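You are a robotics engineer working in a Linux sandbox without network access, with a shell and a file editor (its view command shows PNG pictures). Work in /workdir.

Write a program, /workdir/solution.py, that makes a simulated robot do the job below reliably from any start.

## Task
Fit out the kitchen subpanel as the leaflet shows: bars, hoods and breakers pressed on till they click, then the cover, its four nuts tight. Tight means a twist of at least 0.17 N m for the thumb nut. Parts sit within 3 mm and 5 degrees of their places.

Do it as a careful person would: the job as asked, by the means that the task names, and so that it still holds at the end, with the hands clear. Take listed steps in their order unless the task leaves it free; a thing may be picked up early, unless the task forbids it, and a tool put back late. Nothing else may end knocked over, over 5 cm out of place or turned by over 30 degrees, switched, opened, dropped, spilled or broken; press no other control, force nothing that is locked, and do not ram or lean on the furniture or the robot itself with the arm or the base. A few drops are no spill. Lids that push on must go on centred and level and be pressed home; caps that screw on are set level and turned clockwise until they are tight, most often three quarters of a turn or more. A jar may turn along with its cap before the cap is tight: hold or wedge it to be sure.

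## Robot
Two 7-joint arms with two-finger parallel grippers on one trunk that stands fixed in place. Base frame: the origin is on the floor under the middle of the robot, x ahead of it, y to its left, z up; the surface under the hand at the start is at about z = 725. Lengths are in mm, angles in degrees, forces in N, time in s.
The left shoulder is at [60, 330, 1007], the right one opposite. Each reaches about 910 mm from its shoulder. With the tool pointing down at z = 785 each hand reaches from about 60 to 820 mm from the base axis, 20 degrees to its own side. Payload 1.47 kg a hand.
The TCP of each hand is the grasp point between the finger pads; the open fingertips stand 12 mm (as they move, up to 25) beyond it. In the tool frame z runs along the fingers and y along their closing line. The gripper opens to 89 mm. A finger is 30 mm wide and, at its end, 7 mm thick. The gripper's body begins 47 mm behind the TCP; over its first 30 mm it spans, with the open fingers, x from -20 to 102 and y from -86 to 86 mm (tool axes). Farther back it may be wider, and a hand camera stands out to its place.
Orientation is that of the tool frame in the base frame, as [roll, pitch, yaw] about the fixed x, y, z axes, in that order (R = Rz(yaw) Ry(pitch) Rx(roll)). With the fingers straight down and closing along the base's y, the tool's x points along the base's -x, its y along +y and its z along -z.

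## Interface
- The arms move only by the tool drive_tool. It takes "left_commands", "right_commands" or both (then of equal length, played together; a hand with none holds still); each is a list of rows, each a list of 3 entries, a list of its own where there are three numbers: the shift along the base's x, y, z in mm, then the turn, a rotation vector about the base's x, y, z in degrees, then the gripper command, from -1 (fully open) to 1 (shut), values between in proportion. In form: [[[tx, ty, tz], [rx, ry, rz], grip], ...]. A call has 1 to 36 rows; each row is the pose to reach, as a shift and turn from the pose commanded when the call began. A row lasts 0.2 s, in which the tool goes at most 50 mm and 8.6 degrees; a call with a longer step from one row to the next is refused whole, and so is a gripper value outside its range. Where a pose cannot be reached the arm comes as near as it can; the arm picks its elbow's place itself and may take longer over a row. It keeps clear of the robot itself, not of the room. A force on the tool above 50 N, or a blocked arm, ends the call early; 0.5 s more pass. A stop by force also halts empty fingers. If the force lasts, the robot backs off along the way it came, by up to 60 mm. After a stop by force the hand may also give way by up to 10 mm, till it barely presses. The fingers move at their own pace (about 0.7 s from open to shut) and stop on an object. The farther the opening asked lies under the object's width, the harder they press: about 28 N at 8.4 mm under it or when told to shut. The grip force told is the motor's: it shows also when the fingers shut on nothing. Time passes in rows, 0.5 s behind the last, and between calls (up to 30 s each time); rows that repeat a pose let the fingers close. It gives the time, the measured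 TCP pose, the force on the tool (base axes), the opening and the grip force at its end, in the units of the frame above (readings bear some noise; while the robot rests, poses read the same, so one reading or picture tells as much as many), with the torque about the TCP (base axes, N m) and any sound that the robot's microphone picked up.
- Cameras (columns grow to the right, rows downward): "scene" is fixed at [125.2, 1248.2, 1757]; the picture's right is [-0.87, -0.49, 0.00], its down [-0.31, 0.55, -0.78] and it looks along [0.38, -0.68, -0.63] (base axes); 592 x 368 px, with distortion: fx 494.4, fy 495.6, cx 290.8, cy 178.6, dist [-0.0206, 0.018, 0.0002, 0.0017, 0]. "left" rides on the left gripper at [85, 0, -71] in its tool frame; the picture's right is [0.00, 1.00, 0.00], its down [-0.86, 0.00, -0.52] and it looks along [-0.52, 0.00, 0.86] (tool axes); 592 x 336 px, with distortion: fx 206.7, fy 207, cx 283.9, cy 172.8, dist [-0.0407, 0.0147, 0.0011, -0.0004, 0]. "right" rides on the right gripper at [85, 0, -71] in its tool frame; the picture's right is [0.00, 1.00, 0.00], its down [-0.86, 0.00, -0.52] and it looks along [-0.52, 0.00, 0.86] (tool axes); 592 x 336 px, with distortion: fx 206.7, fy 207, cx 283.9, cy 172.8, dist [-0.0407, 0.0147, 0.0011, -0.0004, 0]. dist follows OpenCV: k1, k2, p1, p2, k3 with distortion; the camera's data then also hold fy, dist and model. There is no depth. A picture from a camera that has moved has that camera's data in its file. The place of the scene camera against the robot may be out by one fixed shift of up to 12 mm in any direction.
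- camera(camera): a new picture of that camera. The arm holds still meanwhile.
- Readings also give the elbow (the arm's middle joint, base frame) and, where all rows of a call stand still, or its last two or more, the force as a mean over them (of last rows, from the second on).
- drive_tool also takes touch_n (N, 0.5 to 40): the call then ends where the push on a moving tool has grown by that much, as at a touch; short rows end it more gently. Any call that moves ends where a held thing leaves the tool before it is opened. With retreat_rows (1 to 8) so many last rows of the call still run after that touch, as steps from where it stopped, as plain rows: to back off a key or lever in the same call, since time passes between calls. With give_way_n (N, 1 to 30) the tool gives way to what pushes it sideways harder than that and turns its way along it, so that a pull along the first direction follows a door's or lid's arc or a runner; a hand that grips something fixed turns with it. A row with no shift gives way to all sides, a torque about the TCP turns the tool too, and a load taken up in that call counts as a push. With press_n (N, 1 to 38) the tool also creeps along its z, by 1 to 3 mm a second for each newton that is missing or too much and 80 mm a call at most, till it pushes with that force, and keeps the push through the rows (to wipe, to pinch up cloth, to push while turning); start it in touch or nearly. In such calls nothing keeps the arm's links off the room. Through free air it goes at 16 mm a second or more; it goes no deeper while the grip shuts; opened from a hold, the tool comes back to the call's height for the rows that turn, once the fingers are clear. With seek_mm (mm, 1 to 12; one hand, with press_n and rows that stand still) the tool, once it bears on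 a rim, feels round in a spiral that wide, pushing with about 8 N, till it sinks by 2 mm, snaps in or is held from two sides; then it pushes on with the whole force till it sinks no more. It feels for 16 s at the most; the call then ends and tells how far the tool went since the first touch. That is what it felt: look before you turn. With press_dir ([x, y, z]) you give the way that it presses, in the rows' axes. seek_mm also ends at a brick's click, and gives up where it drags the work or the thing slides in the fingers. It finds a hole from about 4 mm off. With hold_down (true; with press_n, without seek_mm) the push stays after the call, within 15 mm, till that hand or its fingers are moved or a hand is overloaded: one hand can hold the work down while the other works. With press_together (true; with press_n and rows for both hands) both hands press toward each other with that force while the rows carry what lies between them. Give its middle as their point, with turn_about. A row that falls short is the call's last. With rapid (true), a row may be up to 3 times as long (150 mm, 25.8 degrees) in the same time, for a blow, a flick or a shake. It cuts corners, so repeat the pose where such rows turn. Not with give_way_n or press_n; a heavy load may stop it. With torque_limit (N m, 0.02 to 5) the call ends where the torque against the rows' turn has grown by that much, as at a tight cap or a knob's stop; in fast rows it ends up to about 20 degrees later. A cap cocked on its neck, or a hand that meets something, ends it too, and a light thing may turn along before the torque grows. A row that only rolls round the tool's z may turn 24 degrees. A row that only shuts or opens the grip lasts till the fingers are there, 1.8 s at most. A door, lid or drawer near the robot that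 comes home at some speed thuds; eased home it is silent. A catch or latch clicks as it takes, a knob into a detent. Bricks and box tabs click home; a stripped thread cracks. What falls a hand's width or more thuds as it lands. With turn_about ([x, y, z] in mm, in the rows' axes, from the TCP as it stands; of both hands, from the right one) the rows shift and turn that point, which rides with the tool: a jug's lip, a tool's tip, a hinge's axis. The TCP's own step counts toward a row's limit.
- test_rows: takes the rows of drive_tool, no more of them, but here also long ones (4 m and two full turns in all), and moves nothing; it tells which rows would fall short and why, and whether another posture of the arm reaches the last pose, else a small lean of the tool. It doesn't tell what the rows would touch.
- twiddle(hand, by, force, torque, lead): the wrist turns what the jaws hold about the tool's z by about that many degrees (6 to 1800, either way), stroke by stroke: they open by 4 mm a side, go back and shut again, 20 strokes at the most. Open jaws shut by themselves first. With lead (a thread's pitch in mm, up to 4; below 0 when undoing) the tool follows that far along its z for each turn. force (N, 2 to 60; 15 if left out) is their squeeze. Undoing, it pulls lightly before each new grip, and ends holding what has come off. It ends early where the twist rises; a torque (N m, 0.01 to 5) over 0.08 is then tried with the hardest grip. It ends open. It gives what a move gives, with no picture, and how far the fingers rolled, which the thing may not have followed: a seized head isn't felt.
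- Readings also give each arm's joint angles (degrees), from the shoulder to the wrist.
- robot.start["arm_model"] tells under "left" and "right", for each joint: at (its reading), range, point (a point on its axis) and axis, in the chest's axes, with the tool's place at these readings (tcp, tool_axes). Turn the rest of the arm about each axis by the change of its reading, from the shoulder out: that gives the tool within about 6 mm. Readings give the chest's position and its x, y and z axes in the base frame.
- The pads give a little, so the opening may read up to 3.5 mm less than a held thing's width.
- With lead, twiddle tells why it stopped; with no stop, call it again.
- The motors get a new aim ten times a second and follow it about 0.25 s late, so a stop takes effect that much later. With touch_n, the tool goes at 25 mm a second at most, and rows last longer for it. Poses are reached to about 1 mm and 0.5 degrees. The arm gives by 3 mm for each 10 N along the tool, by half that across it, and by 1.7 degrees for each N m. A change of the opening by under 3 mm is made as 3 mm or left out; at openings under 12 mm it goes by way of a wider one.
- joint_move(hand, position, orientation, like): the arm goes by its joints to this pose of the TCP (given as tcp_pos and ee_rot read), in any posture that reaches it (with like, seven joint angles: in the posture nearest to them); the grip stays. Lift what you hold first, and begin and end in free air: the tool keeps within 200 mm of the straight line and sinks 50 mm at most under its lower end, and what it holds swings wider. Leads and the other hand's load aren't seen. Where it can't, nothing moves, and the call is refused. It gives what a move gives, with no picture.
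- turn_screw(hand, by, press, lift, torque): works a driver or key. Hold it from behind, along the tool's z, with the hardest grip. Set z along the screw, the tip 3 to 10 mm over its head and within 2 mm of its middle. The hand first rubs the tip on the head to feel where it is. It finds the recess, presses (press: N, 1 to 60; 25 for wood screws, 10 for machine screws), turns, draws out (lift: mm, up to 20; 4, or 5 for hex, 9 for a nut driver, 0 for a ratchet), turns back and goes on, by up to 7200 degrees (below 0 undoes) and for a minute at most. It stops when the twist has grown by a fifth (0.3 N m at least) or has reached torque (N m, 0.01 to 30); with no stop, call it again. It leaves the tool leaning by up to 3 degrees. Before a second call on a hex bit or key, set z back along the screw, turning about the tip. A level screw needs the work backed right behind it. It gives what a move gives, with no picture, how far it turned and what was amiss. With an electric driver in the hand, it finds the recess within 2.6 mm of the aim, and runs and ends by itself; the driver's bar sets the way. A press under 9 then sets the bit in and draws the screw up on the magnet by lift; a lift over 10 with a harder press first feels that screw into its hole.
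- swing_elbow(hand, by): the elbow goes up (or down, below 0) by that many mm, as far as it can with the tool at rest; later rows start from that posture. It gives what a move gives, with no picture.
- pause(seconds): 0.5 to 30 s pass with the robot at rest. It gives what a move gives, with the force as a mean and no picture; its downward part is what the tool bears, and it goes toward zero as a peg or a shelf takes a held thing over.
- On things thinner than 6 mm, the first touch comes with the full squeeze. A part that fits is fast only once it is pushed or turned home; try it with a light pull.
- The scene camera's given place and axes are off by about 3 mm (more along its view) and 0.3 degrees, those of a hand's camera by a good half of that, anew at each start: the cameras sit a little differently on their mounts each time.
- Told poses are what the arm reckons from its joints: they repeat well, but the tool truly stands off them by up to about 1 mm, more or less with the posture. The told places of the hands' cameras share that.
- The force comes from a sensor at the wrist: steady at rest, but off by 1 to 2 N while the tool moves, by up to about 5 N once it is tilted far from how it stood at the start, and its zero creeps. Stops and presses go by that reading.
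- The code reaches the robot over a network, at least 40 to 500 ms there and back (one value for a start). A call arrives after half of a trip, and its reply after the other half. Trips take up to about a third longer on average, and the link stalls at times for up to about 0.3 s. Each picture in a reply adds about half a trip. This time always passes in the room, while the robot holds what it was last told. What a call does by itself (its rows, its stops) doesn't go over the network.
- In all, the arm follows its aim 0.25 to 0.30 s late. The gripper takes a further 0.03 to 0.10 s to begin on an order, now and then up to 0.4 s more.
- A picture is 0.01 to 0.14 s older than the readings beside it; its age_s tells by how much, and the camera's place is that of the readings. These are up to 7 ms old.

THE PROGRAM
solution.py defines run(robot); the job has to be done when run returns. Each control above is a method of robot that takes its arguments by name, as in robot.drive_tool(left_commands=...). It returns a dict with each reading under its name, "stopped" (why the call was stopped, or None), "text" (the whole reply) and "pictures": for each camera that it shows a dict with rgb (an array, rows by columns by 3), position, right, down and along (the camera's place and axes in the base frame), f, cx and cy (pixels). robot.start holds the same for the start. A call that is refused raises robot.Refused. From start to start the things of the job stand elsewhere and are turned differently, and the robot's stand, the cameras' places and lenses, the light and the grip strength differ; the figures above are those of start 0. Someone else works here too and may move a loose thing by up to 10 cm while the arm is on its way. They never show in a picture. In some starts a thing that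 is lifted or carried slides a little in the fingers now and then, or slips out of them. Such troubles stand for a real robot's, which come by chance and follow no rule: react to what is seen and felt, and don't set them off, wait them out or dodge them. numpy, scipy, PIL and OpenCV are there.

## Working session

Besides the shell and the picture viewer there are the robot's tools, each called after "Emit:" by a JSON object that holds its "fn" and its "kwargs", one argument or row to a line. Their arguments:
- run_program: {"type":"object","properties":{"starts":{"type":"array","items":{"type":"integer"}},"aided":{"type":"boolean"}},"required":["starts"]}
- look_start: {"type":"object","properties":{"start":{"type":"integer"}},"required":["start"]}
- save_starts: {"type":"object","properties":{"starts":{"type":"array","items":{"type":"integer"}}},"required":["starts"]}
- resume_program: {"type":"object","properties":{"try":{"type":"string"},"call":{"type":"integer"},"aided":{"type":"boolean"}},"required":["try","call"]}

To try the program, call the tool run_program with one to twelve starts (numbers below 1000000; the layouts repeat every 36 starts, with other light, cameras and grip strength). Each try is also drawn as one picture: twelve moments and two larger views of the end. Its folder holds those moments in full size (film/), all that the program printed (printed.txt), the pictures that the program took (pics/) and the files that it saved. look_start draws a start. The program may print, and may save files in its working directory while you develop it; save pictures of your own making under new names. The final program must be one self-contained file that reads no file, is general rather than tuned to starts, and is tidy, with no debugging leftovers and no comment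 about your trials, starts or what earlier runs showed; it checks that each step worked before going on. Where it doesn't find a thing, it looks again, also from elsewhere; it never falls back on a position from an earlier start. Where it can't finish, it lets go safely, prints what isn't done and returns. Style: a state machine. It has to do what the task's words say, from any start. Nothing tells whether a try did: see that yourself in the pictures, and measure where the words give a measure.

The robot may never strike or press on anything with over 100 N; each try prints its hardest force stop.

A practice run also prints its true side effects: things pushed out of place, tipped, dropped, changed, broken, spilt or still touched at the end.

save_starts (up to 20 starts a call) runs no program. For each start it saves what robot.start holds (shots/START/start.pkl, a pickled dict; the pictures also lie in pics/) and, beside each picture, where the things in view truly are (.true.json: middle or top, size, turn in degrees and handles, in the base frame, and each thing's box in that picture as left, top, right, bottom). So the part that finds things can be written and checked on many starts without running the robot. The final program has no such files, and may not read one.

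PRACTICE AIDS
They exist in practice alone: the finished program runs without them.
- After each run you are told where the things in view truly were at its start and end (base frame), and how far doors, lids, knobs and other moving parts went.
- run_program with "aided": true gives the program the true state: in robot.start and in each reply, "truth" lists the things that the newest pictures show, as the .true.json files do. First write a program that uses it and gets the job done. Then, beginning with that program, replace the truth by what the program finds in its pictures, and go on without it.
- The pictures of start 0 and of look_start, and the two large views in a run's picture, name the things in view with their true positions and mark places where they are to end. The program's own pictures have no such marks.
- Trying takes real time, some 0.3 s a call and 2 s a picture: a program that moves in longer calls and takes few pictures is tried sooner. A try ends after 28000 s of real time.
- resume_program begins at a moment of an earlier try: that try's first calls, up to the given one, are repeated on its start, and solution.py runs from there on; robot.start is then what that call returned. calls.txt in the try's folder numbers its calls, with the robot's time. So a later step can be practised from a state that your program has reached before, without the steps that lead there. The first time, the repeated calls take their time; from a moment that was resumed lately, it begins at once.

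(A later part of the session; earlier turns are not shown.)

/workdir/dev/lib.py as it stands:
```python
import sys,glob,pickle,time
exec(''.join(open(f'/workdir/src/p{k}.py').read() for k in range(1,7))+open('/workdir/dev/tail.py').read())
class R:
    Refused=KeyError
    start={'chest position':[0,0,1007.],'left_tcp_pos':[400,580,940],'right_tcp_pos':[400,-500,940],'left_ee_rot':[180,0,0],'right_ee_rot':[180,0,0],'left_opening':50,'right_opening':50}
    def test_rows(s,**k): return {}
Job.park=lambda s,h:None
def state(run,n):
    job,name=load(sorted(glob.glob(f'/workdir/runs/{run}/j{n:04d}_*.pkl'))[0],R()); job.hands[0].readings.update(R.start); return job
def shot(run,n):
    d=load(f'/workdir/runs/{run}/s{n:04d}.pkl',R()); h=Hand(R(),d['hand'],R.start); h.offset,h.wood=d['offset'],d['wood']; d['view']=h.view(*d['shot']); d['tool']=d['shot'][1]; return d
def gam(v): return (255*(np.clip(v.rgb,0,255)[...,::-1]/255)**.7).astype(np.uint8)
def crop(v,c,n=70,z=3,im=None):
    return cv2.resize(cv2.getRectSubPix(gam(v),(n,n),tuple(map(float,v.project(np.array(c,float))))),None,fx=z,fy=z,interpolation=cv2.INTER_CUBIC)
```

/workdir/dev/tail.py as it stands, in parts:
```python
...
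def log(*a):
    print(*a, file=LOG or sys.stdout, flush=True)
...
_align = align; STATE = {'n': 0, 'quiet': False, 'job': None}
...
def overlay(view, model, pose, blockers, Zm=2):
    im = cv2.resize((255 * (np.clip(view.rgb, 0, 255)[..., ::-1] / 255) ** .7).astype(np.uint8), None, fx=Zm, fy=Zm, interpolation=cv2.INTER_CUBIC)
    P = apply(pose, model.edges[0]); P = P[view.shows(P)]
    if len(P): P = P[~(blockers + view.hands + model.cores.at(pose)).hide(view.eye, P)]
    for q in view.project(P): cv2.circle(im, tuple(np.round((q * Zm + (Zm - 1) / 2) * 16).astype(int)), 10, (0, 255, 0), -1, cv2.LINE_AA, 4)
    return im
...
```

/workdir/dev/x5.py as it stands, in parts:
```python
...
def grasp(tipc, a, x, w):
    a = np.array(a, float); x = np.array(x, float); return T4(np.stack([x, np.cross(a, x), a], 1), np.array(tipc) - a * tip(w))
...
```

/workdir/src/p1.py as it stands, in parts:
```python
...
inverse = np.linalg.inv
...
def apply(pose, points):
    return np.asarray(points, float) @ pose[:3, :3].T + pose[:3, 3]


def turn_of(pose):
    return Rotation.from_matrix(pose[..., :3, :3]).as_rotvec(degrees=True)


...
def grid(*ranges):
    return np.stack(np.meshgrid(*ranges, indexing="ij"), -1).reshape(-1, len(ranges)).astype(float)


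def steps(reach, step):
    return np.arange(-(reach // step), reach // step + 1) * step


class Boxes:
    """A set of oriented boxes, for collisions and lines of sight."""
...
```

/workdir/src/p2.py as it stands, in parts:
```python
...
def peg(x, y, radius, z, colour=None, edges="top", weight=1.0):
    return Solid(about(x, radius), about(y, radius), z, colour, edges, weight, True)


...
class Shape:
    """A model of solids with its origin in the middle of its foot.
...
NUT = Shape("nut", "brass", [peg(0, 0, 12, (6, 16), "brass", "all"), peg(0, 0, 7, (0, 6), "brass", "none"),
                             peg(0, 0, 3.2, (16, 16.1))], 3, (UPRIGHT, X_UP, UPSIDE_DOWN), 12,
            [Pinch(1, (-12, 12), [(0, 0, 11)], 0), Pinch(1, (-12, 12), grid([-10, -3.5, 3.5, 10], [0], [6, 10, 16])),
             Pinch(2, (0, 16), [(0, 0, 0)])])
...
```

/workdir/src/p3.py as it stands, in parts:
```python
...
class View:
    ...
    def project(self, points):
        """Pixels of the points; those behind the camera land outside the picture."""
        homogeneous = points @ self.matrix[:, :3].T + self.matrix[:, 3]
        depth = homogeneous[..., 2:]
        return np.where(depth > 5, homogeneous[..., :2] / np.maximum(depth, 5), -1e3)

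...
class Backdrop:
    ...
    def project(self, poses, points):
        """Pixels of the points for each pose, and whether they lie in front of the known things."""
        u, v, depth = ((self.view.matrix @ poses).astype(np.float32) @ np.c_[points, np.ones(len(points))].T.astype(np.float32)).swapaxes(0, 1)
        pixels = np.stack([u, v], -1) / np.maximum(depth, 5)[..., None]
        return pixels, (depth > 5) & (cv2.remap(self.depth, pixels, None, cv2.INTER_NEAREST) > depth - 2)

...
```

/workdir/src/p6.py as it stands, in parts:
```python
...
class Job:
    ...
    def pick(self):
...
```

View /workdir/v/m.png

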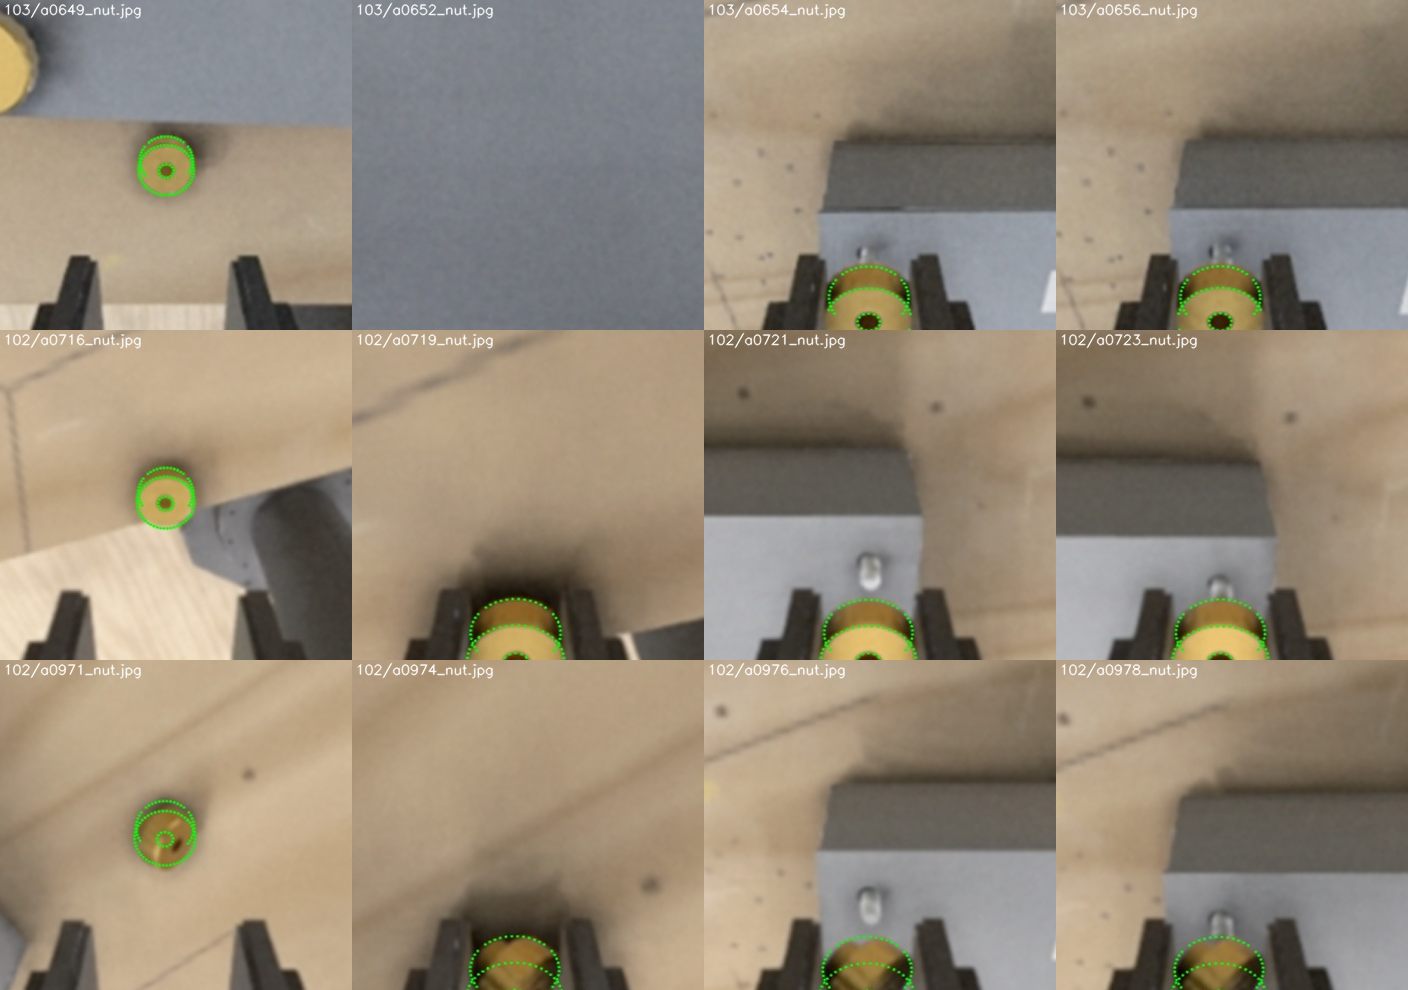

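```bash
cd /workdir; cat > dev/nuts.py <<'E'
import re,glob,sys
for f in sorted(sum([glob.glob(f'/workdir/runs/{r}_start*/log.txt') for r in sys.argv[1:]],[])):
    L=open(f).read().split('\n'); i=0
    for i,l in enumerate(L):
        if l.startswith('PLAN nut') and '65.5)' in l:
            z0=float(re.findall(r'\[([^\]]*)\]',l)[2].split()[2]); out=[f.split('/')[3][:3]+'_'+f.split('start')[1].split('/')[0],l.split()[2][0]]; st=''; dz=0;dx=0;xy=None
            for m in L[i+1:]:
                if m.startswith('PLAN'): break
                if m.startswith('=='): st=m.split()[2]; 
                if m.startswith('==') and st=='insert': out.append(m.split()[1])
                g=re.findall(r'\[([^\]]*)\]',m)
                if m.startswith('   align') and '_nut' in m and 'a' and (st=='insert' or dx is None):
                    v=list(map(float,g[0].split())); dz+=v[2]; out.append(f"m{m.split()[3][1:]}")
                if st=='insert' and re.match(r'\d+ t',m) and ('touch_n' in m or 'press_n' in m):
                    p=list(map(float,g[0].split())); F=list(map(float,g[1].split()))
                    if p[2]<z0+16: out.append(f"{'T' if 'touch_n' in m else 'S' if 'seek' in m else 'P'}{'*' if 'changed' in m else ''}{p[2]-z0-dz:.1f}/F{F[2]:.0f}"+(f"({g[-1]})" if 'seek' in m else '')); xy=p
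                if st=='screw' and 'twidd' in m:
                    p=list(map(float,g[0].split())); out.append('r'+m.split('rolled: ')[1].split('.')[0]); last=p
                if m.startswith('!!') and 'Setback' in m: out.append(m[14:50]); break
            if xy: out.append(f'dz {dz:.1f} off {last[0]-xy[0]:.1f},{last[1]-xy[1]:.1f} endz {last[2]:.1f}')
            print(*out)
E
python3 dev/nuts.py 018 021
```

```text
018_0 l 439 m.69 m.79 T*6.1/F1 r1110 r1042 dz 0.5 off -1.5,-0.3 endz 817.7
018_0 l 456 m.89 m.89 T*9.6/F0 P4.6/F2 r1080 r1080 r9 dz 0.6 off -1.5,-0.1 endz 818.9
018_0 r 475 m.71 m.79 T*4.6/F1 r1070 r910 r205 dz 1.1 off -1.4,-1.4 endz 817.7
018_0 l 583 m.79 m.84 T*4.7/F1 r1060 r900 r244 dz 1.3 off -0.6,0.0 endz 818.2
018_13 l 484 m.69 m.80 T*5.4/F0 r1110 r900 r138 dz -0.1 off -2.4,0.0 endz 817.5
018_13 r 503 insert: stopped in row 4 (right hand
018_13 r 537 m.62 m.68 T*5.3/F1 r1070 r900 r182 dz 0.1 off 0.5,0.6 endz 820.4
018_13 r 567 m.65 m.86 T*9.7/F0 r1060 r930 r182 dz 0.6 off -1.5,-1.4 endz 818.4
018_13 l 660 m.90 m.94 T*10.0/F1 P4.9/F-2 r1090 r1070 r9 dz 1.1 off 0.6,-0.5 endz 819.8
018_16 l 616 m.85 m.85 T*4.3/F-2 r1090 r900 r183 dz 0.7 off -0.4,0.0 endz 817.7
018_16 l 634 m.86 m.85 T*10.7/F0 P5.5/F2 r1060 r1080 r20 dz 1.1 off -1.2,0.6 endz 818.9
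018_16 l 653 m.88 m.90 T*10.3/F1 P7.9/F0 r1090 r1080 r7 dz 2.5 off 0.9,-0.2 endz 816.7
018_16 l 672 m.82 m.78 T*9.8/F0 P5.6/F6 r1070 r900 r183 dz 0.8 off 0.5,0.1 endz 816.0
021_100 l 487 m.90 m.87 T*9.2/F-1 r1090 r685 r432 dz 0.7 off -1.7,1.5 endz 820.0
021_100 r 505 m.83 m.83 T*8.5/F0 r1050 r900 r205 dz 1.4 off -0.6,-0.8 endz 819.6
021_100 r 523 m.75 m.86 T*4.3/F1 r1050 r1080 r32 dz 1.2 off -1.2,-0.7 endz 819.4
021_100 l 579 m.78 m.81 T*8.9/F-0 r1070 r900 r203 dz 1.8 off -1.9,1.3 endz 817.2
021_102 l 699 m.74 m.78 T*10.5/F1 P10.5/F6 S3.9/F2(-3.3, -1.2, -6.7) r1080 r900 r181 dz 1.3 off 0.4,0.0 endz 817.9
021_102 l 719 m.88 m.87 T*10.0/F0 P10.2/F6 S5.0/F2(-0.2, -0.9, -5.3) r731 screw: the nut isn't tight after 731 dz 1.1 off -2.6,-0.6 endz 823.8
021_102 l 825 m.92 m.95 T*10.7/F1 P10.7/F6 S4.6/F2(-3.6, -1.3, -6.2) r1080 r900 r182 dz 1.0 off -0.2,0.1 endz 819.2
021_102 r 845 m.88 m.88 T*10.2/F0 r1080 r1080 r9 dz 1.4 off -1.5,-1.6 endz 820.8
021_102 l 974 m.40 m.39 T*9.6/F2 P9.6/F6 S0.8/F2(0.9, -4.9, -8.8) r520 screw: the nut isn't tight after 520 dz 0.2 off -7.6,4.2 endz 823.6
021_102 l 1117 m.78 m.76 T*10.4/F1 P10.5/F6 S4.8/F2(-1.1, -0.6, -5.8) r1060 r900 r210 dz 0.8 off -1.1,-0.1 endz 818.1
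021_103 l 597 m.83 m.91 T*4.3/F0 r1090 r1028 dz 2.1 off -0.8,0.0 endz 821.8
021_103 l 615 m.71 m.73 T*10.0/F-0 P4.7/F-2 r1060 r900 r219 dz 1.3 off -0.1,-0.1 endz 815.9
021_103 r 634 m.87 m.88 T*9.6/F-0 r1070 r900 r182 dz 1.5 off -1.5,-0.7 endz 820.3
021_103 l 652 m.68 m.64 T4.4/F2 r0 screw: the nut isn't tight after 0 d dz 7.2 off -6.6,-0.2 endz 826.0
021_103 l 779 m.85 m.84 T*8.4/F-1 r1080 r1070 r16 dz 1.3 off -0.5,-0.5 endz 819.2
021_104 l 378 m.74 m.81 T*10.0/F1 P3.5/F0 r1080 r1044 dz 1.0 off -2.4,-0.3 endz 821.6
021_104 l 396 m.87 m.83 T*3.7/F0 r1080 r900 r220 dz 0.7 off -0.1,0.0 endz 820.5
021_104 l 414 m.60 m.75 T*5.5/F0 r1110 r900 r183 dz 1.0 off -0.7,-0.3 endz 824.1
021_104 l 432 m.80 m.80 T*4.2/F0 r1060 r900 r220 dz 1.7 off -1.6,-0.1 endz 821.3
021_105 l 482 m.78 m.79 T*8.4/F0 r1090 r900 r183 dz 0.5 off -0.7,-0.8 endz 818.2
021_105 l 500 m.67 m.81 T*6.6/F1 r1060 r1080 r44 dz -0.1 off -2.2,1.7 endz 820.1
021_105 l 518 m.82 m.85 T*8.0/F0 r1090 r1080 r10 dz 1.9 off -2.2,1.3 endz 818.2
021_105 l 548 m.76 m.79 T*10.3/F1 P5.6/F-2 r1070 r900 r220 dz 0.3 off -0.7,0.4 endz 820.4
021_106 l 879 m.75 m.78 T*4.7/F1 r1090 r900 r204 dz 0.4 off -0.9,0.0 endz 818.0
021_106 l 897 m.72 m.79 T*4.9/F1 r1060 r900 r211 dz 0.5 off -1.8,1.0 endz 817.9
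021_106 l 915 m.64 m.71 T*4.8/F1 r1090 r900 r181 dz 0.5 off -0.5,0.2 endz 818.0
021_106 l 933 m.76 m.81 T*8.7/F-0 r1070 r900 r205 dz 0.8 off -1.0,-0.3 endz 820.8
021_107 l 415 m.82 m.84 T*5.3/F1 r1090 r1080 r1 dz 0.9 off -1.4,-0.3 endz 817.7
021_107 r 433 m.81 m.78 T*9.4/F-1 r1070 r1090 r10 dz 0.8 off -1.3,-0.9 endz 819.8
021_107 r 451 m.91 m.85 T*10.1/F0 P10.1/F6 S3.9/F0(-2.5, -1.6, -6.1) r1070 r1073 dz 1.4 off 0.1,0.5 endz 820.9
021_107 l 483 m.76 m.76 T*5.4/F1 r1070 r890 r207 dz 0.6 off 0.5,0.2 endz 816.9
```

```bash
cd /workdir; for s in 0 13 16; do grep -E "align a[0-9]+_(nut|enclosure)|PLAN nut|twidd|touch_n|seek" runs/018_start$s/log.txt | awk '/PLAN nut.*65.5/{p=1} p' | grep -E "align|PLAN" | cut -c1-170 | head -30; done; grep -h "thumb nut" -A12 shots/0/pics/*scene*.true.json | head -40
```

```text
PLAN nut left cost 7.4 w24 at [471.4 371.2 753.9] tilt 0 up [0. 0. 1.] -> (-143, -88, 65.5) [578.3 394.2 819.4] tilt 0 up [0. 0. 1.]
   align a0436_nut met 0.61 moved [-0.4 -1.1 -0.3] [-0. -0. -0.] err [ 0.   1.1 -0.3] yaw 159.37 (62.0, 0)
   align a0439_nut met 0.67 moved [-0.3  0.2  0.3] [ 0.   0.1 -0. ] err [-1.  -1.3  0.3] yaw 159.40 (62.0, 0)
   align a0441_nut met 0.69 moved [-0.5 -0.5 -0.3] [-0.   1.3  0. ] err [-0.7 -1.2  0.2] yaw -158.80 (104.0, 1)
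   align a0441_enclosure met 0.70 moved [-0.5  1.5  0.2] [ 0.  -0.   0.2] err [-0.2  1.2  7. ] yaw -98.31 (-98.0, 0)
   align a0443_nut met 0.79 moved [-0.4 -0.1  0.8] [-0.   0.6  0. ] err [-0.4 -1.1  1.3] yaw -158.09 (104.0, 2)
   align a0443_enclosure met 0.70 moved [0.2 0.1 0.2] [ 0. -0. -0.] err [-0.1  1.3  7. ] yaw -98.32 (-98.0, 0)
PLAN nut left cost 8.9 w24 at [451.5 241.4 753.9] tilt 0 up [0. 0. 1.] -> (143, 88, 65.5) [710.3  87.1 819.4] tilt 0 up [0. 0. 1.]
   align a0453_nut met 0.69 moved [ 0.  -0.8 -0.4] [ 0. -0.  0.] err [ 0.5  0.6 -0.4] yaw 158.12 (57.0, 0)
   align a0456_nut met 0.75 moved [-0.7 -0.1  0.2] [-0.   0.1  0. ] err [-0.2 -0.7  0.2] yaw 158.20 (56.0, 0)
   align a0458_nut met 0.89 moved [-0.5  0.1  0.4] [ 0.   1.1 -0. ] err [-0.9 -1.7  1. ] yaw 171.39 (70.0, 0)
   align a0458_enclosure met 0.75 moved [ 0.8  0.  -0. ] [-0.  -0.   0.2] err [0.8 1.4 6.7] yaw -98.11 (-98.0, 0)
   align a0460_nut met 0.89 moved [-0.3  0.1  0.2] [ 0.   0.2 -0. ] err [-0.5 -1.3  0.7] yaw 172.11 (70.0, 1)
   align a0460_enclosure met 0.79 moved [-0.2  0.   0. ] [-0.  -0.   0.1] err [0.6 1.4 6.8] yaw -98.05 (-98.0, 0)
PLAN nut right cost 9.9 w24 at [699.4 -21.5 753.9] tilt 0 up [0. 0. 1.] -> (143, -88, 65.5) [537.4 112.1 819.4] tilt 0 up [0. 0. 1.]
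   align a0472_nut met 0.67 moved [-0.8 -0.8 -0.3] [ 0. -0. -0.] err [ -12.4 -107.3  -65.3] yaw 13.28 (43.0, 0)
   align a0475_nut met 0.72 moved [-0.6 -0.4  0.3] [-0.   0.1  0. ] err [-37.1 101.3  64.8] yaw 13.20 (43.0, 0)
   align a0477_nut met 0.71 moved [-0.4 -0.5  0.6] [-0.   1.3  0. ] err [ 26.7  39.2 -94.4] yaw 52.10 (7.0, 180)
   align a0477_enclosure met 0.62 moved [-1.2 -0.7 -0.3] [ 0.  -0.  -0.2] err [-0.6  0.7  6.5] yaw -98.20 (-98.0, 0)
   align a0479_nut met 0.79 moved [-0.3 -0.2  0.5] [ 0.   0.7 -0. ] err [ 23.5  38.1 -83.9] yaw 52.10 (7.0, 180)
   align a0479_enclosure met 0.64 moved [ 0.  -0.4 -0.4] [ 0. -0.  0.] err [-0.6  0.4  6.4] yaw -98.18 (-98.0, 0)
PLAN nut right cost 49.6 w24 at [488.1 116.  756.6] tilt 30 up [ 0. -0. -1.] -> None [421.8 248.2 752.9] tilt 60 up [1. 0. 0.]
   align a0490_nut met 0.56 moved [-3.3  0.6 -0.1] [ 0. -0.  0.] err [-2.8  0.9 -0.1] yaw 165.00 (7.0, 180)
   align a0493_nut met 0.62 moved [-1.3  0.1 -0. ] [-0.  0.  0.] err [ 1.3  0.3 -1.5] yaw 164.95 (7.0, 180)
   align a0495_nut met 0.42 moved [-0.1 -0.2 -0.2] [ 0.   0.8 -0. ] err [ 2.3  0.2 -1.6] yaw -170.94 (-61.0, 91)
PLAN nut left cost 23.9 w16 at [443.  261.7 755. ] tilt 0 up [1. 0. 0.] -> None [442.3 160.  755. ] tilt 0 up [1. 0. 0.]
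   align a0527_nut met 0.70 moved [ 0.6 -2.4 -0. ] [-0.  0.  1.] err [ 0.6 -1.7 -0. ] yaw 27.69 (-60.0, 90)
   align a0530_nut met 0.54 moved [ 0.2 -0.1  0. ] [-0. -0.  0.] err [ 1.5 -0.8  0. ] yaw 26.77 (-62.0, 89)
   align a0532_nut met 0.38 moved [0.1 0.  0.9] [ 0. -0. -0.] err [ 3.2 -0.8  1. ] yaw -90.07 (2.0, 89)
PLAN nut left cost 17.9 w24 at [443.4 175.7 758.6] tilt 30 up [1. 0. 0.] -> None [520.7   0.  752.9] tilt 60 up [0. 0. 1.]
PLAN nut left cost 7.4 w24 at [468.3 -87.4 753.9] tilt 0 up [0. 0. 1.] -> (-143, -88, 65.5) [509.2 253.6 819.4] tilt 0 up [0. 0. 1.]
   align a0481_nut met 0.69 moved [-0.5 -2.  -0.4] [-0.  0.  0.] err [-1.2 -1.4 -0.4] yaw 73.28 (171.0, 0)
   align a0484_nut met 0.63 moved [-0.8 -0.1  0.3] [ 0.   0.1 -0. ] err [ 0.7 -0.3  0.3] yaw 73.30 (171.0, 0)
   align a0486_nut met 0.69 moved [-0.6 -0.2 -0.9] [-0.   1.9  0. ] err [ 0.2 -0.4 -0.4] yaw -179.20 (-77.0, 0)
   align a0486_enclosure met 0.67 moved [ 0.4 -0.7  0.4] [0.  0.  0.1] err [-0.6 -0.   7.2] yaw -89.18 (-89.0, 0)
   align a0488_nut met 0.80 moved [-0.5  0.   0.8] [ 0.   0.4 -0. ] err [-0.3  0.3 -0.1] yaw -179.20 (-77.0, 2)
   align a0488_enclosure met 0.65 moved [ 0.1 -0.   0.5] [ 0.  -0.   0.1] err [-0.4 -0.1  7.2] yaw -89.07 (-89.0, 0)
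PLAN nut right cost 9.6 w24 at [450.1 168.9 753.9] tilt 0 up [0. 0. 1.] -> (143, 88, 65.5) [689.9 -30.6 819.4] tilt 0 up [0. 0. 1.]
   align a0500_nut met 0.77 moved [-0.  -0.4 -0.4] [ 0. -0.  0.] err [ 0.1  0.5 -0.4] yaw 20.16 (2.0, 0)
   align a0503_nut met 0.56 moved [-0.5 -0.  -0. ] [ 0.  0. -0.] err [-0.6  0.7 -0. ] yaw 20.20 (-3.0, 0)
PLAN nut right cost 12.0 w24 at [454.9 255.8 753.9] tilt 0 up [0. 0. 1.] -> (143, 88, 65.5) [689.5 -30.8 819.4] tilt 0 up [0. 0. 1.]
   align a0534_nut met 0.57 moved [-0.3  0.9 -0.2] [-0.  0. -0.] err [-0.4  0.7 -0.2] yaw 156.87 (7.0, 0)
   align a0537_nut met 0.62 moved [ 0.7 -0.6  0.1] [-0.  0.  0.] err [0.  0.1 0.1] yaw 156.80 (7.0, 0)
   align a0539_nut met 0.62 moved [-0.5 -0.2 -0.8] [-0.   1.1  0. ] err [ 0.2 -0.7 -0.3] yaw 31.00 (-119.0, 0)
   align a0539_enclosure met 0.73 moved [-0.5  1.   0.4] [ 0.  -0.   0.1] err [-1.3  0.7  7.2] yaw -88.95 (-89.0, 0)
   align a0541_nut met 0.68 moved [-0.3 -0.1  0.9] [-0.   0.8  0. ] err [-0.1 -0.9 -0.6] yaw 31.00 (-119.0, 1)
   align a0541_enclosure met 0.72 moved [-0.1 -0.   0.3] [ 0. -0.  0.] err [-1.4  0.7  7.1] yaw -88.94 (-89.0, 0)
PLAN nut right cost 5.2 w24 at [747.5 -88.5 755.2] tilt 15 up [0. 0. 1.] -> None [ 612.9 -136.2  755.5] tilt 15 up [0. 0. 1.]
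   align a0552_nut met 0.73 moved [ 0.7 -0.2 -0.1] [-0.  0.  0.] err [ 60.1 -58.9 -65.1] yaw -6.88 (-135.0, 0)
   align a0555_nut met 0.69 moved [-0.3 -0.   0.1] [-0. -0. -0.] err [47.2 50.  79.9] yaw -6.65 (-135.0, 0)
   align a0557_nut met 0.72 moved [-0.3 -0.3  0.6] [-0.   0.9 -0. ] err [-106.3   53.8  -60.7] yaw 29.85 (-135.0, 0)
PLAN nut right cost 7.2 w24 at [ 615.4 -135.6  753.9] tilt 0 up [0. 0. 1.] -> (143, -88, 65.5) [513.2 -32.9 819.4] tilt 0 up [0. 0. 1.]
   align a0564_nut met 0.76 moved [-0.7  0.2 -0.4] [ 0. -0.  0.] err [ -75.4 -105.4  -65.4] yaw 29.77 (-135.0, 0)
   align a0567_nut met 0.84 moved [-0.5 -0.5  0.3] [-0.   0.1  0. ] err [-118.3   54.4   64.9] yaw 29.70 (-135.0, 0)
   align a0569_nut met 0.65 moved [-0.2 -0.3 -0.2] [ 0.  0. -0.] err [-153.4  -88.9  -30.6] yaw 31.10 (-135.0, 0)
   align a0569_enclosure met 0.70 moved [ 0.5 -0.3  0.2] [ 0.   0.  -0.1] err [-0.9  0.4  7. ] yaw -89.03 (-89.0, 0)
   align a0571_nut met 0.86 moved [-0.3  0.2  0.8] [ 0.   0.8 -0. ] err [-153.3  -88.7  -16. ] yaw 31.10 (-135.0, 0)
   align a0571_enclosure met 0.68 moved [-0.2  0.1  0.5] [0.  0.  0.1] err [-1.2  0.5  7.2] yaw -88.88 (-89.0, 0)
PLAN nut right cost 49.0 w24 at [460.  129.4 756.6] tilt 30 up [ 0.  0. -1.] -> None [374.1 233.  752.9] tilt 60 up [1. 0. 0.]
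   align a0583_nut met 0.52 moved [-2.  -0.1  0. ] [ 0. -0. -0.] err [-1.5 -0.5  0. ] yaw -175.31 (24.0, 180)
PLAN nut left cost 7.1 w24 at [506.  -51.5 753.9] tilt 0 up [0. 0. 1.] -> (-143, -88, 65.5) [540.8 387.1 819.4] tilt 0 up [0. 0. 1.]
   align a0613_nut met 0.77 moved [ 0.5  0.  -0.4] [ 0. -0. -0.] err [  32.4 -258.4   -0.4] yaw -43.28 (-156.0, 0)
   align a0616_nut met 0.64 moved [-0.4 -0.5  0.1] [-0.  0.  0.] err [200.3 164.3  -0.3] yaw -43.30 (-156.0, 0)
   align a0618_nut met 0.85 moved [-0.4  0.3  0.1] [-0.   1.1  0. ] err [ 59.2  22.1 -96. ] yaw 1.80 (160.0, 0)
   align a0618_enclosure met 0.69 moved [-1.9 -1.5  0.4] [-0.  0. -0.] err [-1.4 -0.4  7.1] yaw -88.12 (-88.0, 0)
   align a0620_nut met 0.85 moved [-0.1  0.   0.6] [-0.   0.3  0. ] err [ 55.6  23.8 -83.5] yaw 1.70 (160.0, 0)
   align a0620_enclosure met 0.72 moved [ 0.2 -0.1  0.1] [-0.   0.   0.1] err [-1.1 -0.5  6.9] yaw -88.07 (-88.0, 0)
PLAN nut left cost 9.9 w24 at [480.7 408.2 753.9] tilt 0 up [0. 0. 1.] -> (143, 88, 65.5) [724.6 105.5 819.4] tilt 0 up [0. 0. 1.]
   align a0631_nut met 0.74 moved [ 0.4  0.4 -0.4] [-0. -0.  0.] err [ 0.   1.5 -0.4] yaw -53.12 (160.0, 0)
   align a0634_nut met 0.80 moved [-0.2 -0.8  0.2] [-0.   0.1  0. ] err [-1.7  0.2  0.2] yaw -53.10 (158.0, 0)
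   align a0636_nut met 0.86 moved [-0.4 -0.1  0.3] [-0.   1.3  0. ] err [-2.  -0.2  0.5] yaw -28.10 (-177.0, 0)
   align a0636_enclosure met 0.79 moved [1.3 1.4 1.6] [0.  0.  0.1] err [0.2 0.9 8.4] yaw -87.96 (-88.0, 0)
   align a0638_nut met 0.85 moved [-0.1  0.4  0.8] [ 0.   0.2 -0. ] err [-2.7 -0.2  0.8] yaw -28.11 (-177.0, 1)
   align a0638_enclosure met 0.83 moved [-0.1 -0.6  1.6] [ 0. -0. -0.] err [0.  0.3 8.3] yaw -87.97 (-88.0, 0)
PLAN nut left cost 8.2 w24 at [472.7 208.2 753.9] tilt 0 up [0. 0. 1.] -> (143, -88, 65.5) [550.1 100.3 819.4] tilt 0 up [0. 0. 1.]
   align a0650_nut met 0.81 moved [ 0.4  0.5 -0.4] [-0. -0.  0.] err [-1.   1.7 -0.4] yaw 141.88 (-156.0, 0)
   align a0653_nut met 0.86 moved [ 0.1 -0.6  0.3] [-0.   0.1  0. ] err [-1.8  0.4  0.3] yaw 141.90 (-151.0, 1)
   align a0655_nut met 0.88 moved [-0.4 -0.   0.5] [ 0.   1.2 -0. ] err [-1.9 -0.7  0.7] yaw 151.60 (-142.0, 0)
   align a0655_enclosure met 0.77 moved [-0.2 -0.1  1.2] [ 0.   0.  -0.1] err [-0.2  0.3  8. ] yaw -88.07 (-88.0, 0)
   align a0657_nut met 0.90 moved [-0.1  0.1  2. ] [ 0.   0.2 -0. ] err [-2.2 -0.7  1.5] yaw 152.20 (-141.0, 1)
   align a0657_enclosure met 0.74 moved [0.1 0.  1.3] [0. 0. 0.] err [-0.1  0.3  8. ] yaw -88.05 (-88.0, 0)
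PLAN nut left cost 8.2 w24 at [476.1 257.4 756.9] tilt 0 up [0. 0. 1.] -> (-143, 88, 65.5) [715.9 392.2 822.4] tilt 0 up [0. 0. 1.]
   align a0669_nut met 0.69 moved [-0.  -1.  -0.2] [-0. -0. -0.] err [-0.9  0.4 -0.2] yaw 170.16 (120.0, 0)
   align a0672_nut met 0.61 moved [1.  0.2 0.1] [-0.  0.  0.] err [-1.2 -0.5  0.1] yaw 170.30 (120.0, 0)
   align a0674_nut met 0.82 moved [-0.4 -0.1  0.3] [-0.   1.1  0. ] err [-2.1  0.6  0.6] yaw -178.30 (131.0, 0)
   align a0674_enclosure met 0.77 moved [-1.  -0.3  0.7] [ 0.   0.  -0.1] err [-1.1  0.   7.5] yaw -88.10 (-88.0, 0)
   align a0676_nut met 0.78 moved [-0.3  0.1  0.5] [ 0.   0.4 -0. ] err [-1.5  0.5  0.8] yaw -177.80 (131.0, 1)
   align a0676_enclosure met 0.80 moved [-0.1 -0.1  0.3] [0. 0. 0.] err [-1.3 -0.   7.1] yaw -88.08 (-88.0, 0)
{"time_s": 0.0, "things": [{"name": "subpanel enclosure", "centre": [675.0, 187.0, 764.0], "size": [320.0, 210.0, 78.0], "yaw": -96.0, "tilt": 0, "foot_top_z": [725.0, 802.0], "box": [244, 144, 358, 238]}, {"name": "panel cover", "centre": [687.0, 593.0, 739.0], "size": [320.0, 210.0, 28.0], "yaw": 83.0, "tilt": 0, "foot_top_z": [725.0, 753.0], "box": [153, 230, 294, 347]}, {"name": "neutral bar", "centre": [486.0, 90.0, 734.0], "size": [100.0, 18.0, 22.0], "yaw": -106.0, "tilt": 90, "foot_top_z": [725.0, 743.0], "box": [357, 184, 382, 204]}, {"name": "ground bar", "centre": [504.0, 284.0, 736.0], "size": [72.0, 18.0, 22.0], "yaw": -89.0, "tilt": 0, "foot_top_z": [725.0, 747.0], "box": [331, 221, 347, 242]}, {"name": "lug hood", "centre": [490.0, 489.0, 734.0], "size": [23.0, 23.0, 19.0], "yaw": -96.0, "tilt": 0, "foot_top_z": [725.0, 744.0], "box": [305, 275, 317, 289]}, {"name": "lug hood", "centre": [580.0, -51.0, 734.0], "size": [23.0, 23.0, 19.0], "yaw": -47.0, "tilt": 0, "foot_top_z":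 [725.0, 744.0], "box": [356, 158, 366, 167]}, {"name": "double breaker", "centre": [464.0, -88.0, 750.0], "size": [50.0, 76.0, 67.0], "yaw": -1.0, "tilt": 90, "foot_top_z": [725.0, 775.0], "box": [385, 152, 414, 178]}, {"name": "ground fault breaker", "centre": [599.0, -120.0, 737.0], "size": [25.0, 76.0, 67.0], "yaw": -56.0, "tilt": 90, "foot_top_z": [725.0, 750.0], "box": [350, 142, 375, 160]}, {"name": "single breaker", "centre": [583.0, -315.0, 737.0], "size": [25.0, 76.0, 67.0], "yaw": -45.0, "tilt": 90, "foot_top_z": [725.0, 750.0], "box": [375, 118, 396, 132]}, {"name": "single breaker", "centre": [506.0, -208.0, 737.0], "size": [25.0, 76.0, 67.0], "yaw": 123.0, "tilt": 90, "foot_top_z": [725.0, 750.0], "box": [389, 137, 411, 152]}, {"name": "ground fault breaker", "centre": [856.0, -110.0, 737.0], "size": [25.0, 76.0, 67.0], "yaw": -131.0, "tilt": 90, "foot_top_z": [725.0, 750.0], "box": [287, 122, 307, 140]}, {"name": "single breaker", "centre": [744.0, -118.0, 737.0], "size": [25.0, 76.0, 67.0], "yaw": 51.0, "tilt": 90, "foot_top_z": [725.0, 750.0], "box": [317, 130, 337, 149]}, {"name": "single breaker", "centre": [706.0, -306.0, 737.0], "size": [25.0, 76.0, 67.0], "yaw": -112.0, "tilt": 90, "foot_top_z": [725.0, 750.0], "box": [346, 110, 366, 125]}, {"name": "thumb nut", "centre": [471.0, 369.0, 733.0], "size": [25.0, 25.0, 16.0], "yaw": 62.0, "tilt": 0, "foot_top_z": [725.0, 741.0], "box": [332, 249, 341, 258]}, {"name": "thumb nut", "centre": [519.0, 203.0, 733.0], "size": [25.0, 25.0, 16.0], "yaw": -52.0, "tilt": 0, "foot_top_z": [725.0, 741.0], "box": [342, 209, 351, 217]}, {"name": "thumb nut", "centre": [451.0, 240.0, 733.0], "size": [25.0, 25.0, 16.0], "yaw": 57.0, "tilt": 0, "foot_top_z": [725.0, 741.0], "box": [358, 224, 366, 232]}]}
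```

```bash
cd /workdir; cat > /tmp/t2.py <<'E'
exec(open('/workdir/dev/lib.py').read())
ims=[]
for run,n in [('021_start100',487),('021_start102',719),('021_start104',378),('021_start105',500),('021_start107',451),('021_start106',897)]:
    job=state(run,n); hand=job.holder
    for k in (n+2,n+4):
        d=shot(run,k); v=d['view']; pose=d['tool']@inverse(job.plan.grasp.pose)
        im=overlay(v,NUT,pose,Boxes(),6); c=(v.project(apply(pose,NUT.middle))*6).astype(int)
        ims.append(im[c[1]-260:c[1]+140,c[0]-170:c[0]+170])
cv2.imwrite('v/m.png',np.vstack([np.hstack(ims[k:k+4]) for k in (0,4,8)]))
E
python3 /tmp/t2.py
```

```text
(no output)
```

View /workdir/v/m.png

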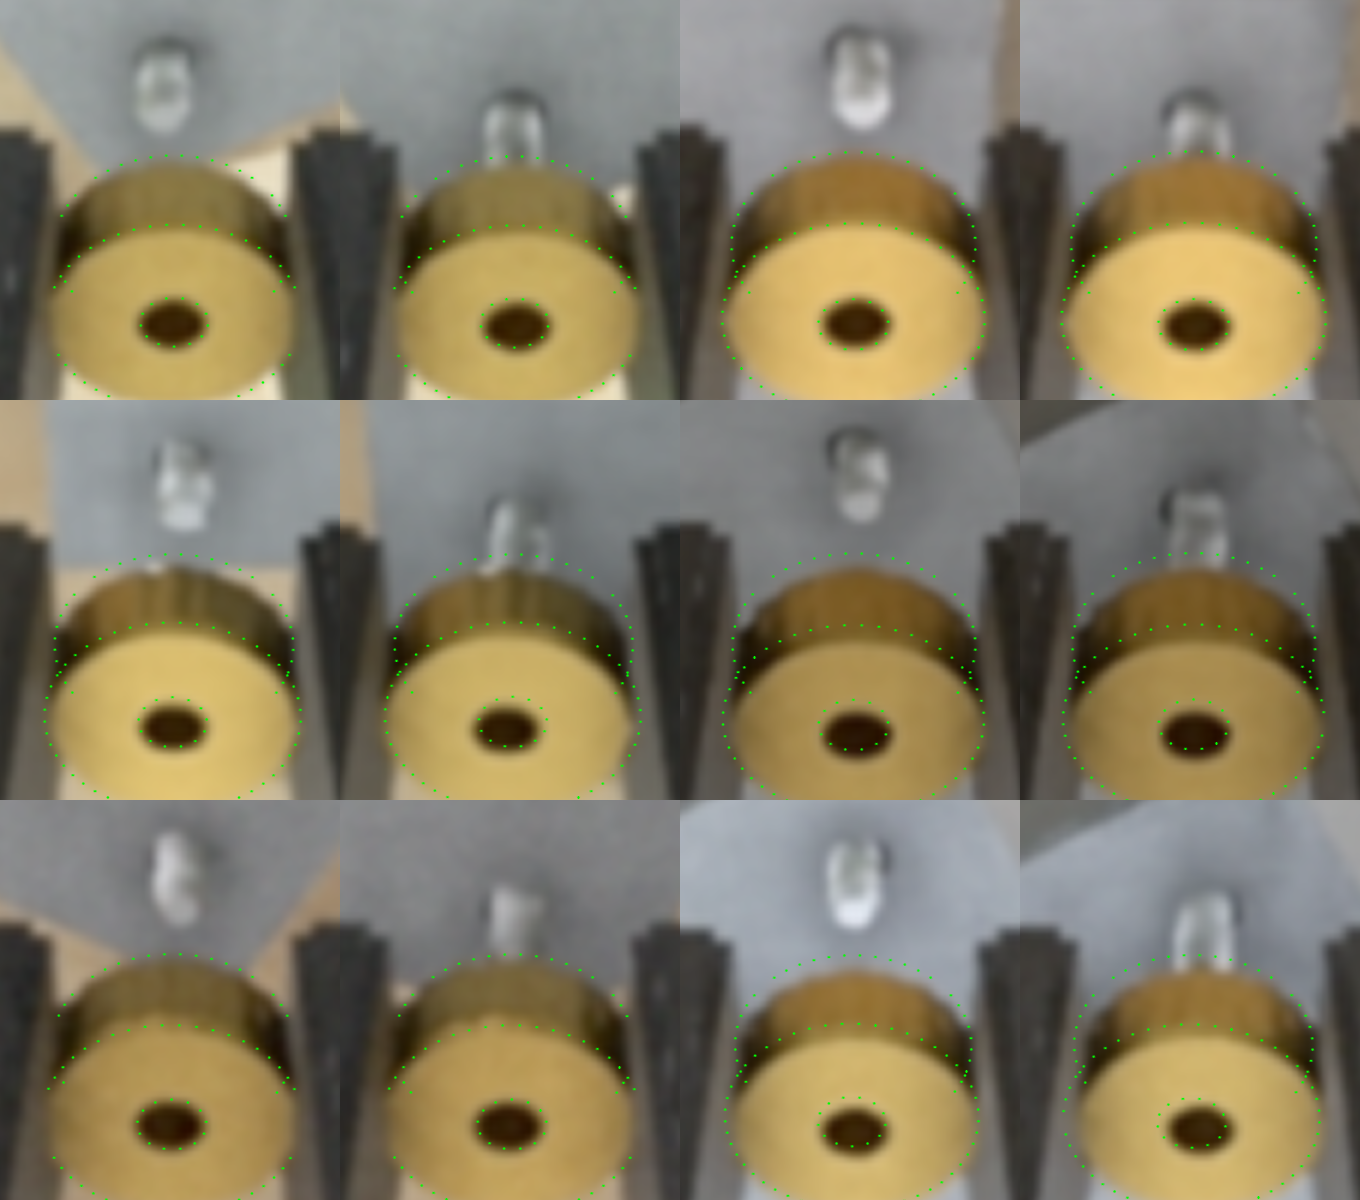

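```bash
cd /workdir; cat > /tmp/t3.py <<'E'
exec(open('/workdir/dev/lib.py').read())
import re
data=[]
for f in sorted(glob.glob('runs/021_*/log.txt')):
    run=f.split('/')[1]; L=open(f).read()
    for m in re.finditer(r'PLAN nut[^\n]*65\.5\)[^=]*== \d+ pick[^=]*== (\d+) insert',L):
        n=int(m.group(1))
        if (run,n) in (('021_start102',974),): continue
        job=state(run,n)
        try: d=shot(run,n+2)
        except Exception: continue
        data.append((d['view'],d['tool'],d['tool']@inverse(job.plan.grasp.pose)))
print(len(data))
for r,z0,z1,rh in [(12,6,16,3.2),(11.8,6,16,3.2),(11.7,6,16,3.2),(11.7,6.5,16,3.2),(11.7,7,16,3.2),(11.6,6.5,16,3.2),(11.5,6.5,16,3.2),(11.5,7,16,3.2),(11.7,6.5,16,3.0),(11.7,6.5,16,3.4)]:
    N=Shape("nut","brass",[peg(0,0,r,(z0,z1),"brass","all"),peg(0,0,7,(0,z0),"brass","none"),peg(0,0,rh,(z1,z1+.1))],3)
    out=[]
    for v,tool,pose in data:
        p,met=_align(N,pose,[v],Boxes(),(3,1,3,.2,4,.2),tool[:3,:3],grid(steps(3,1),[0],[0],[0],[0],[0]))
        out.append([*((apply(p,N.middle)-apply(pose,N.middle))@tool[:3,:3]),(turn_of(p@inverse(pose))@tool[:3,:3])[1],met*10])
    out=np.array(out); print(r,z0,z1,rh,'mean',out.mean(0).round(2).tolist(),'sd',out.std(0).round(2).tolist())
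E
python3 /tmp/t3.py
```

```text
30
12 6 16 3.2 mean [-1.81, 0.13, 1.94, 1.27, 8.61] sd [0.63, 0.28, 0.53, 0.27, 0.51]
11.8 6 16 3.2 mean [-1.08, 0.14, 1.17, 0.79, 8.72] sd [0.59, 0.28, 0.53, 0.25, 0.45]
11.7 6 16 3.2 mean [-0.71, 0.14, 0.77, 0.56, 8.72] sd [0.58, 0.28, 0.53, 0.25, 0.43]
11.7 6.5 16 3.2 mean [0.17, 0.14, 0.01, 1.16, 8.54] sd [0.57, 0.27, 0.52, 0.25, 0.47]
11.7 7 16 3.2 mean [0.69, 0.14, -0.45, 1.48, 8.17] sd [0.54, 0.27, 0.51, 0.35, 0.54]
11.6 6.5 16 3.2 mean [0.52, 0.14, -0.37, 0.91, 8.63] sd [0.55, 0.27, 0.52, 0.25, 0.44]
11.5 6.5 16 3.2 mean [0.83, 0.15, -0.72, 0.61, 8.64] sd [0.56, 0.28, 0.52, 0.27, 0.45]
11.5 7 16 3.2 mean [1.04, 0.15, -0.9, 0.73, 8.09] sd [0.53, 0.27, 0.53, 0.36, 0.68]
11.7 6.5 16 3.0 mean [0.23, 0.14, -0.06, 1.11, 8.54] sd [0.58, 0.28, 0.51, 0.26, 0.47]
11.7 6.5 16 3.4 mean [0.16, 0.14, 0.02, 1.2, 8.35] sd [0.56, 0.27, 0.52, 0.26, 0.44]
```

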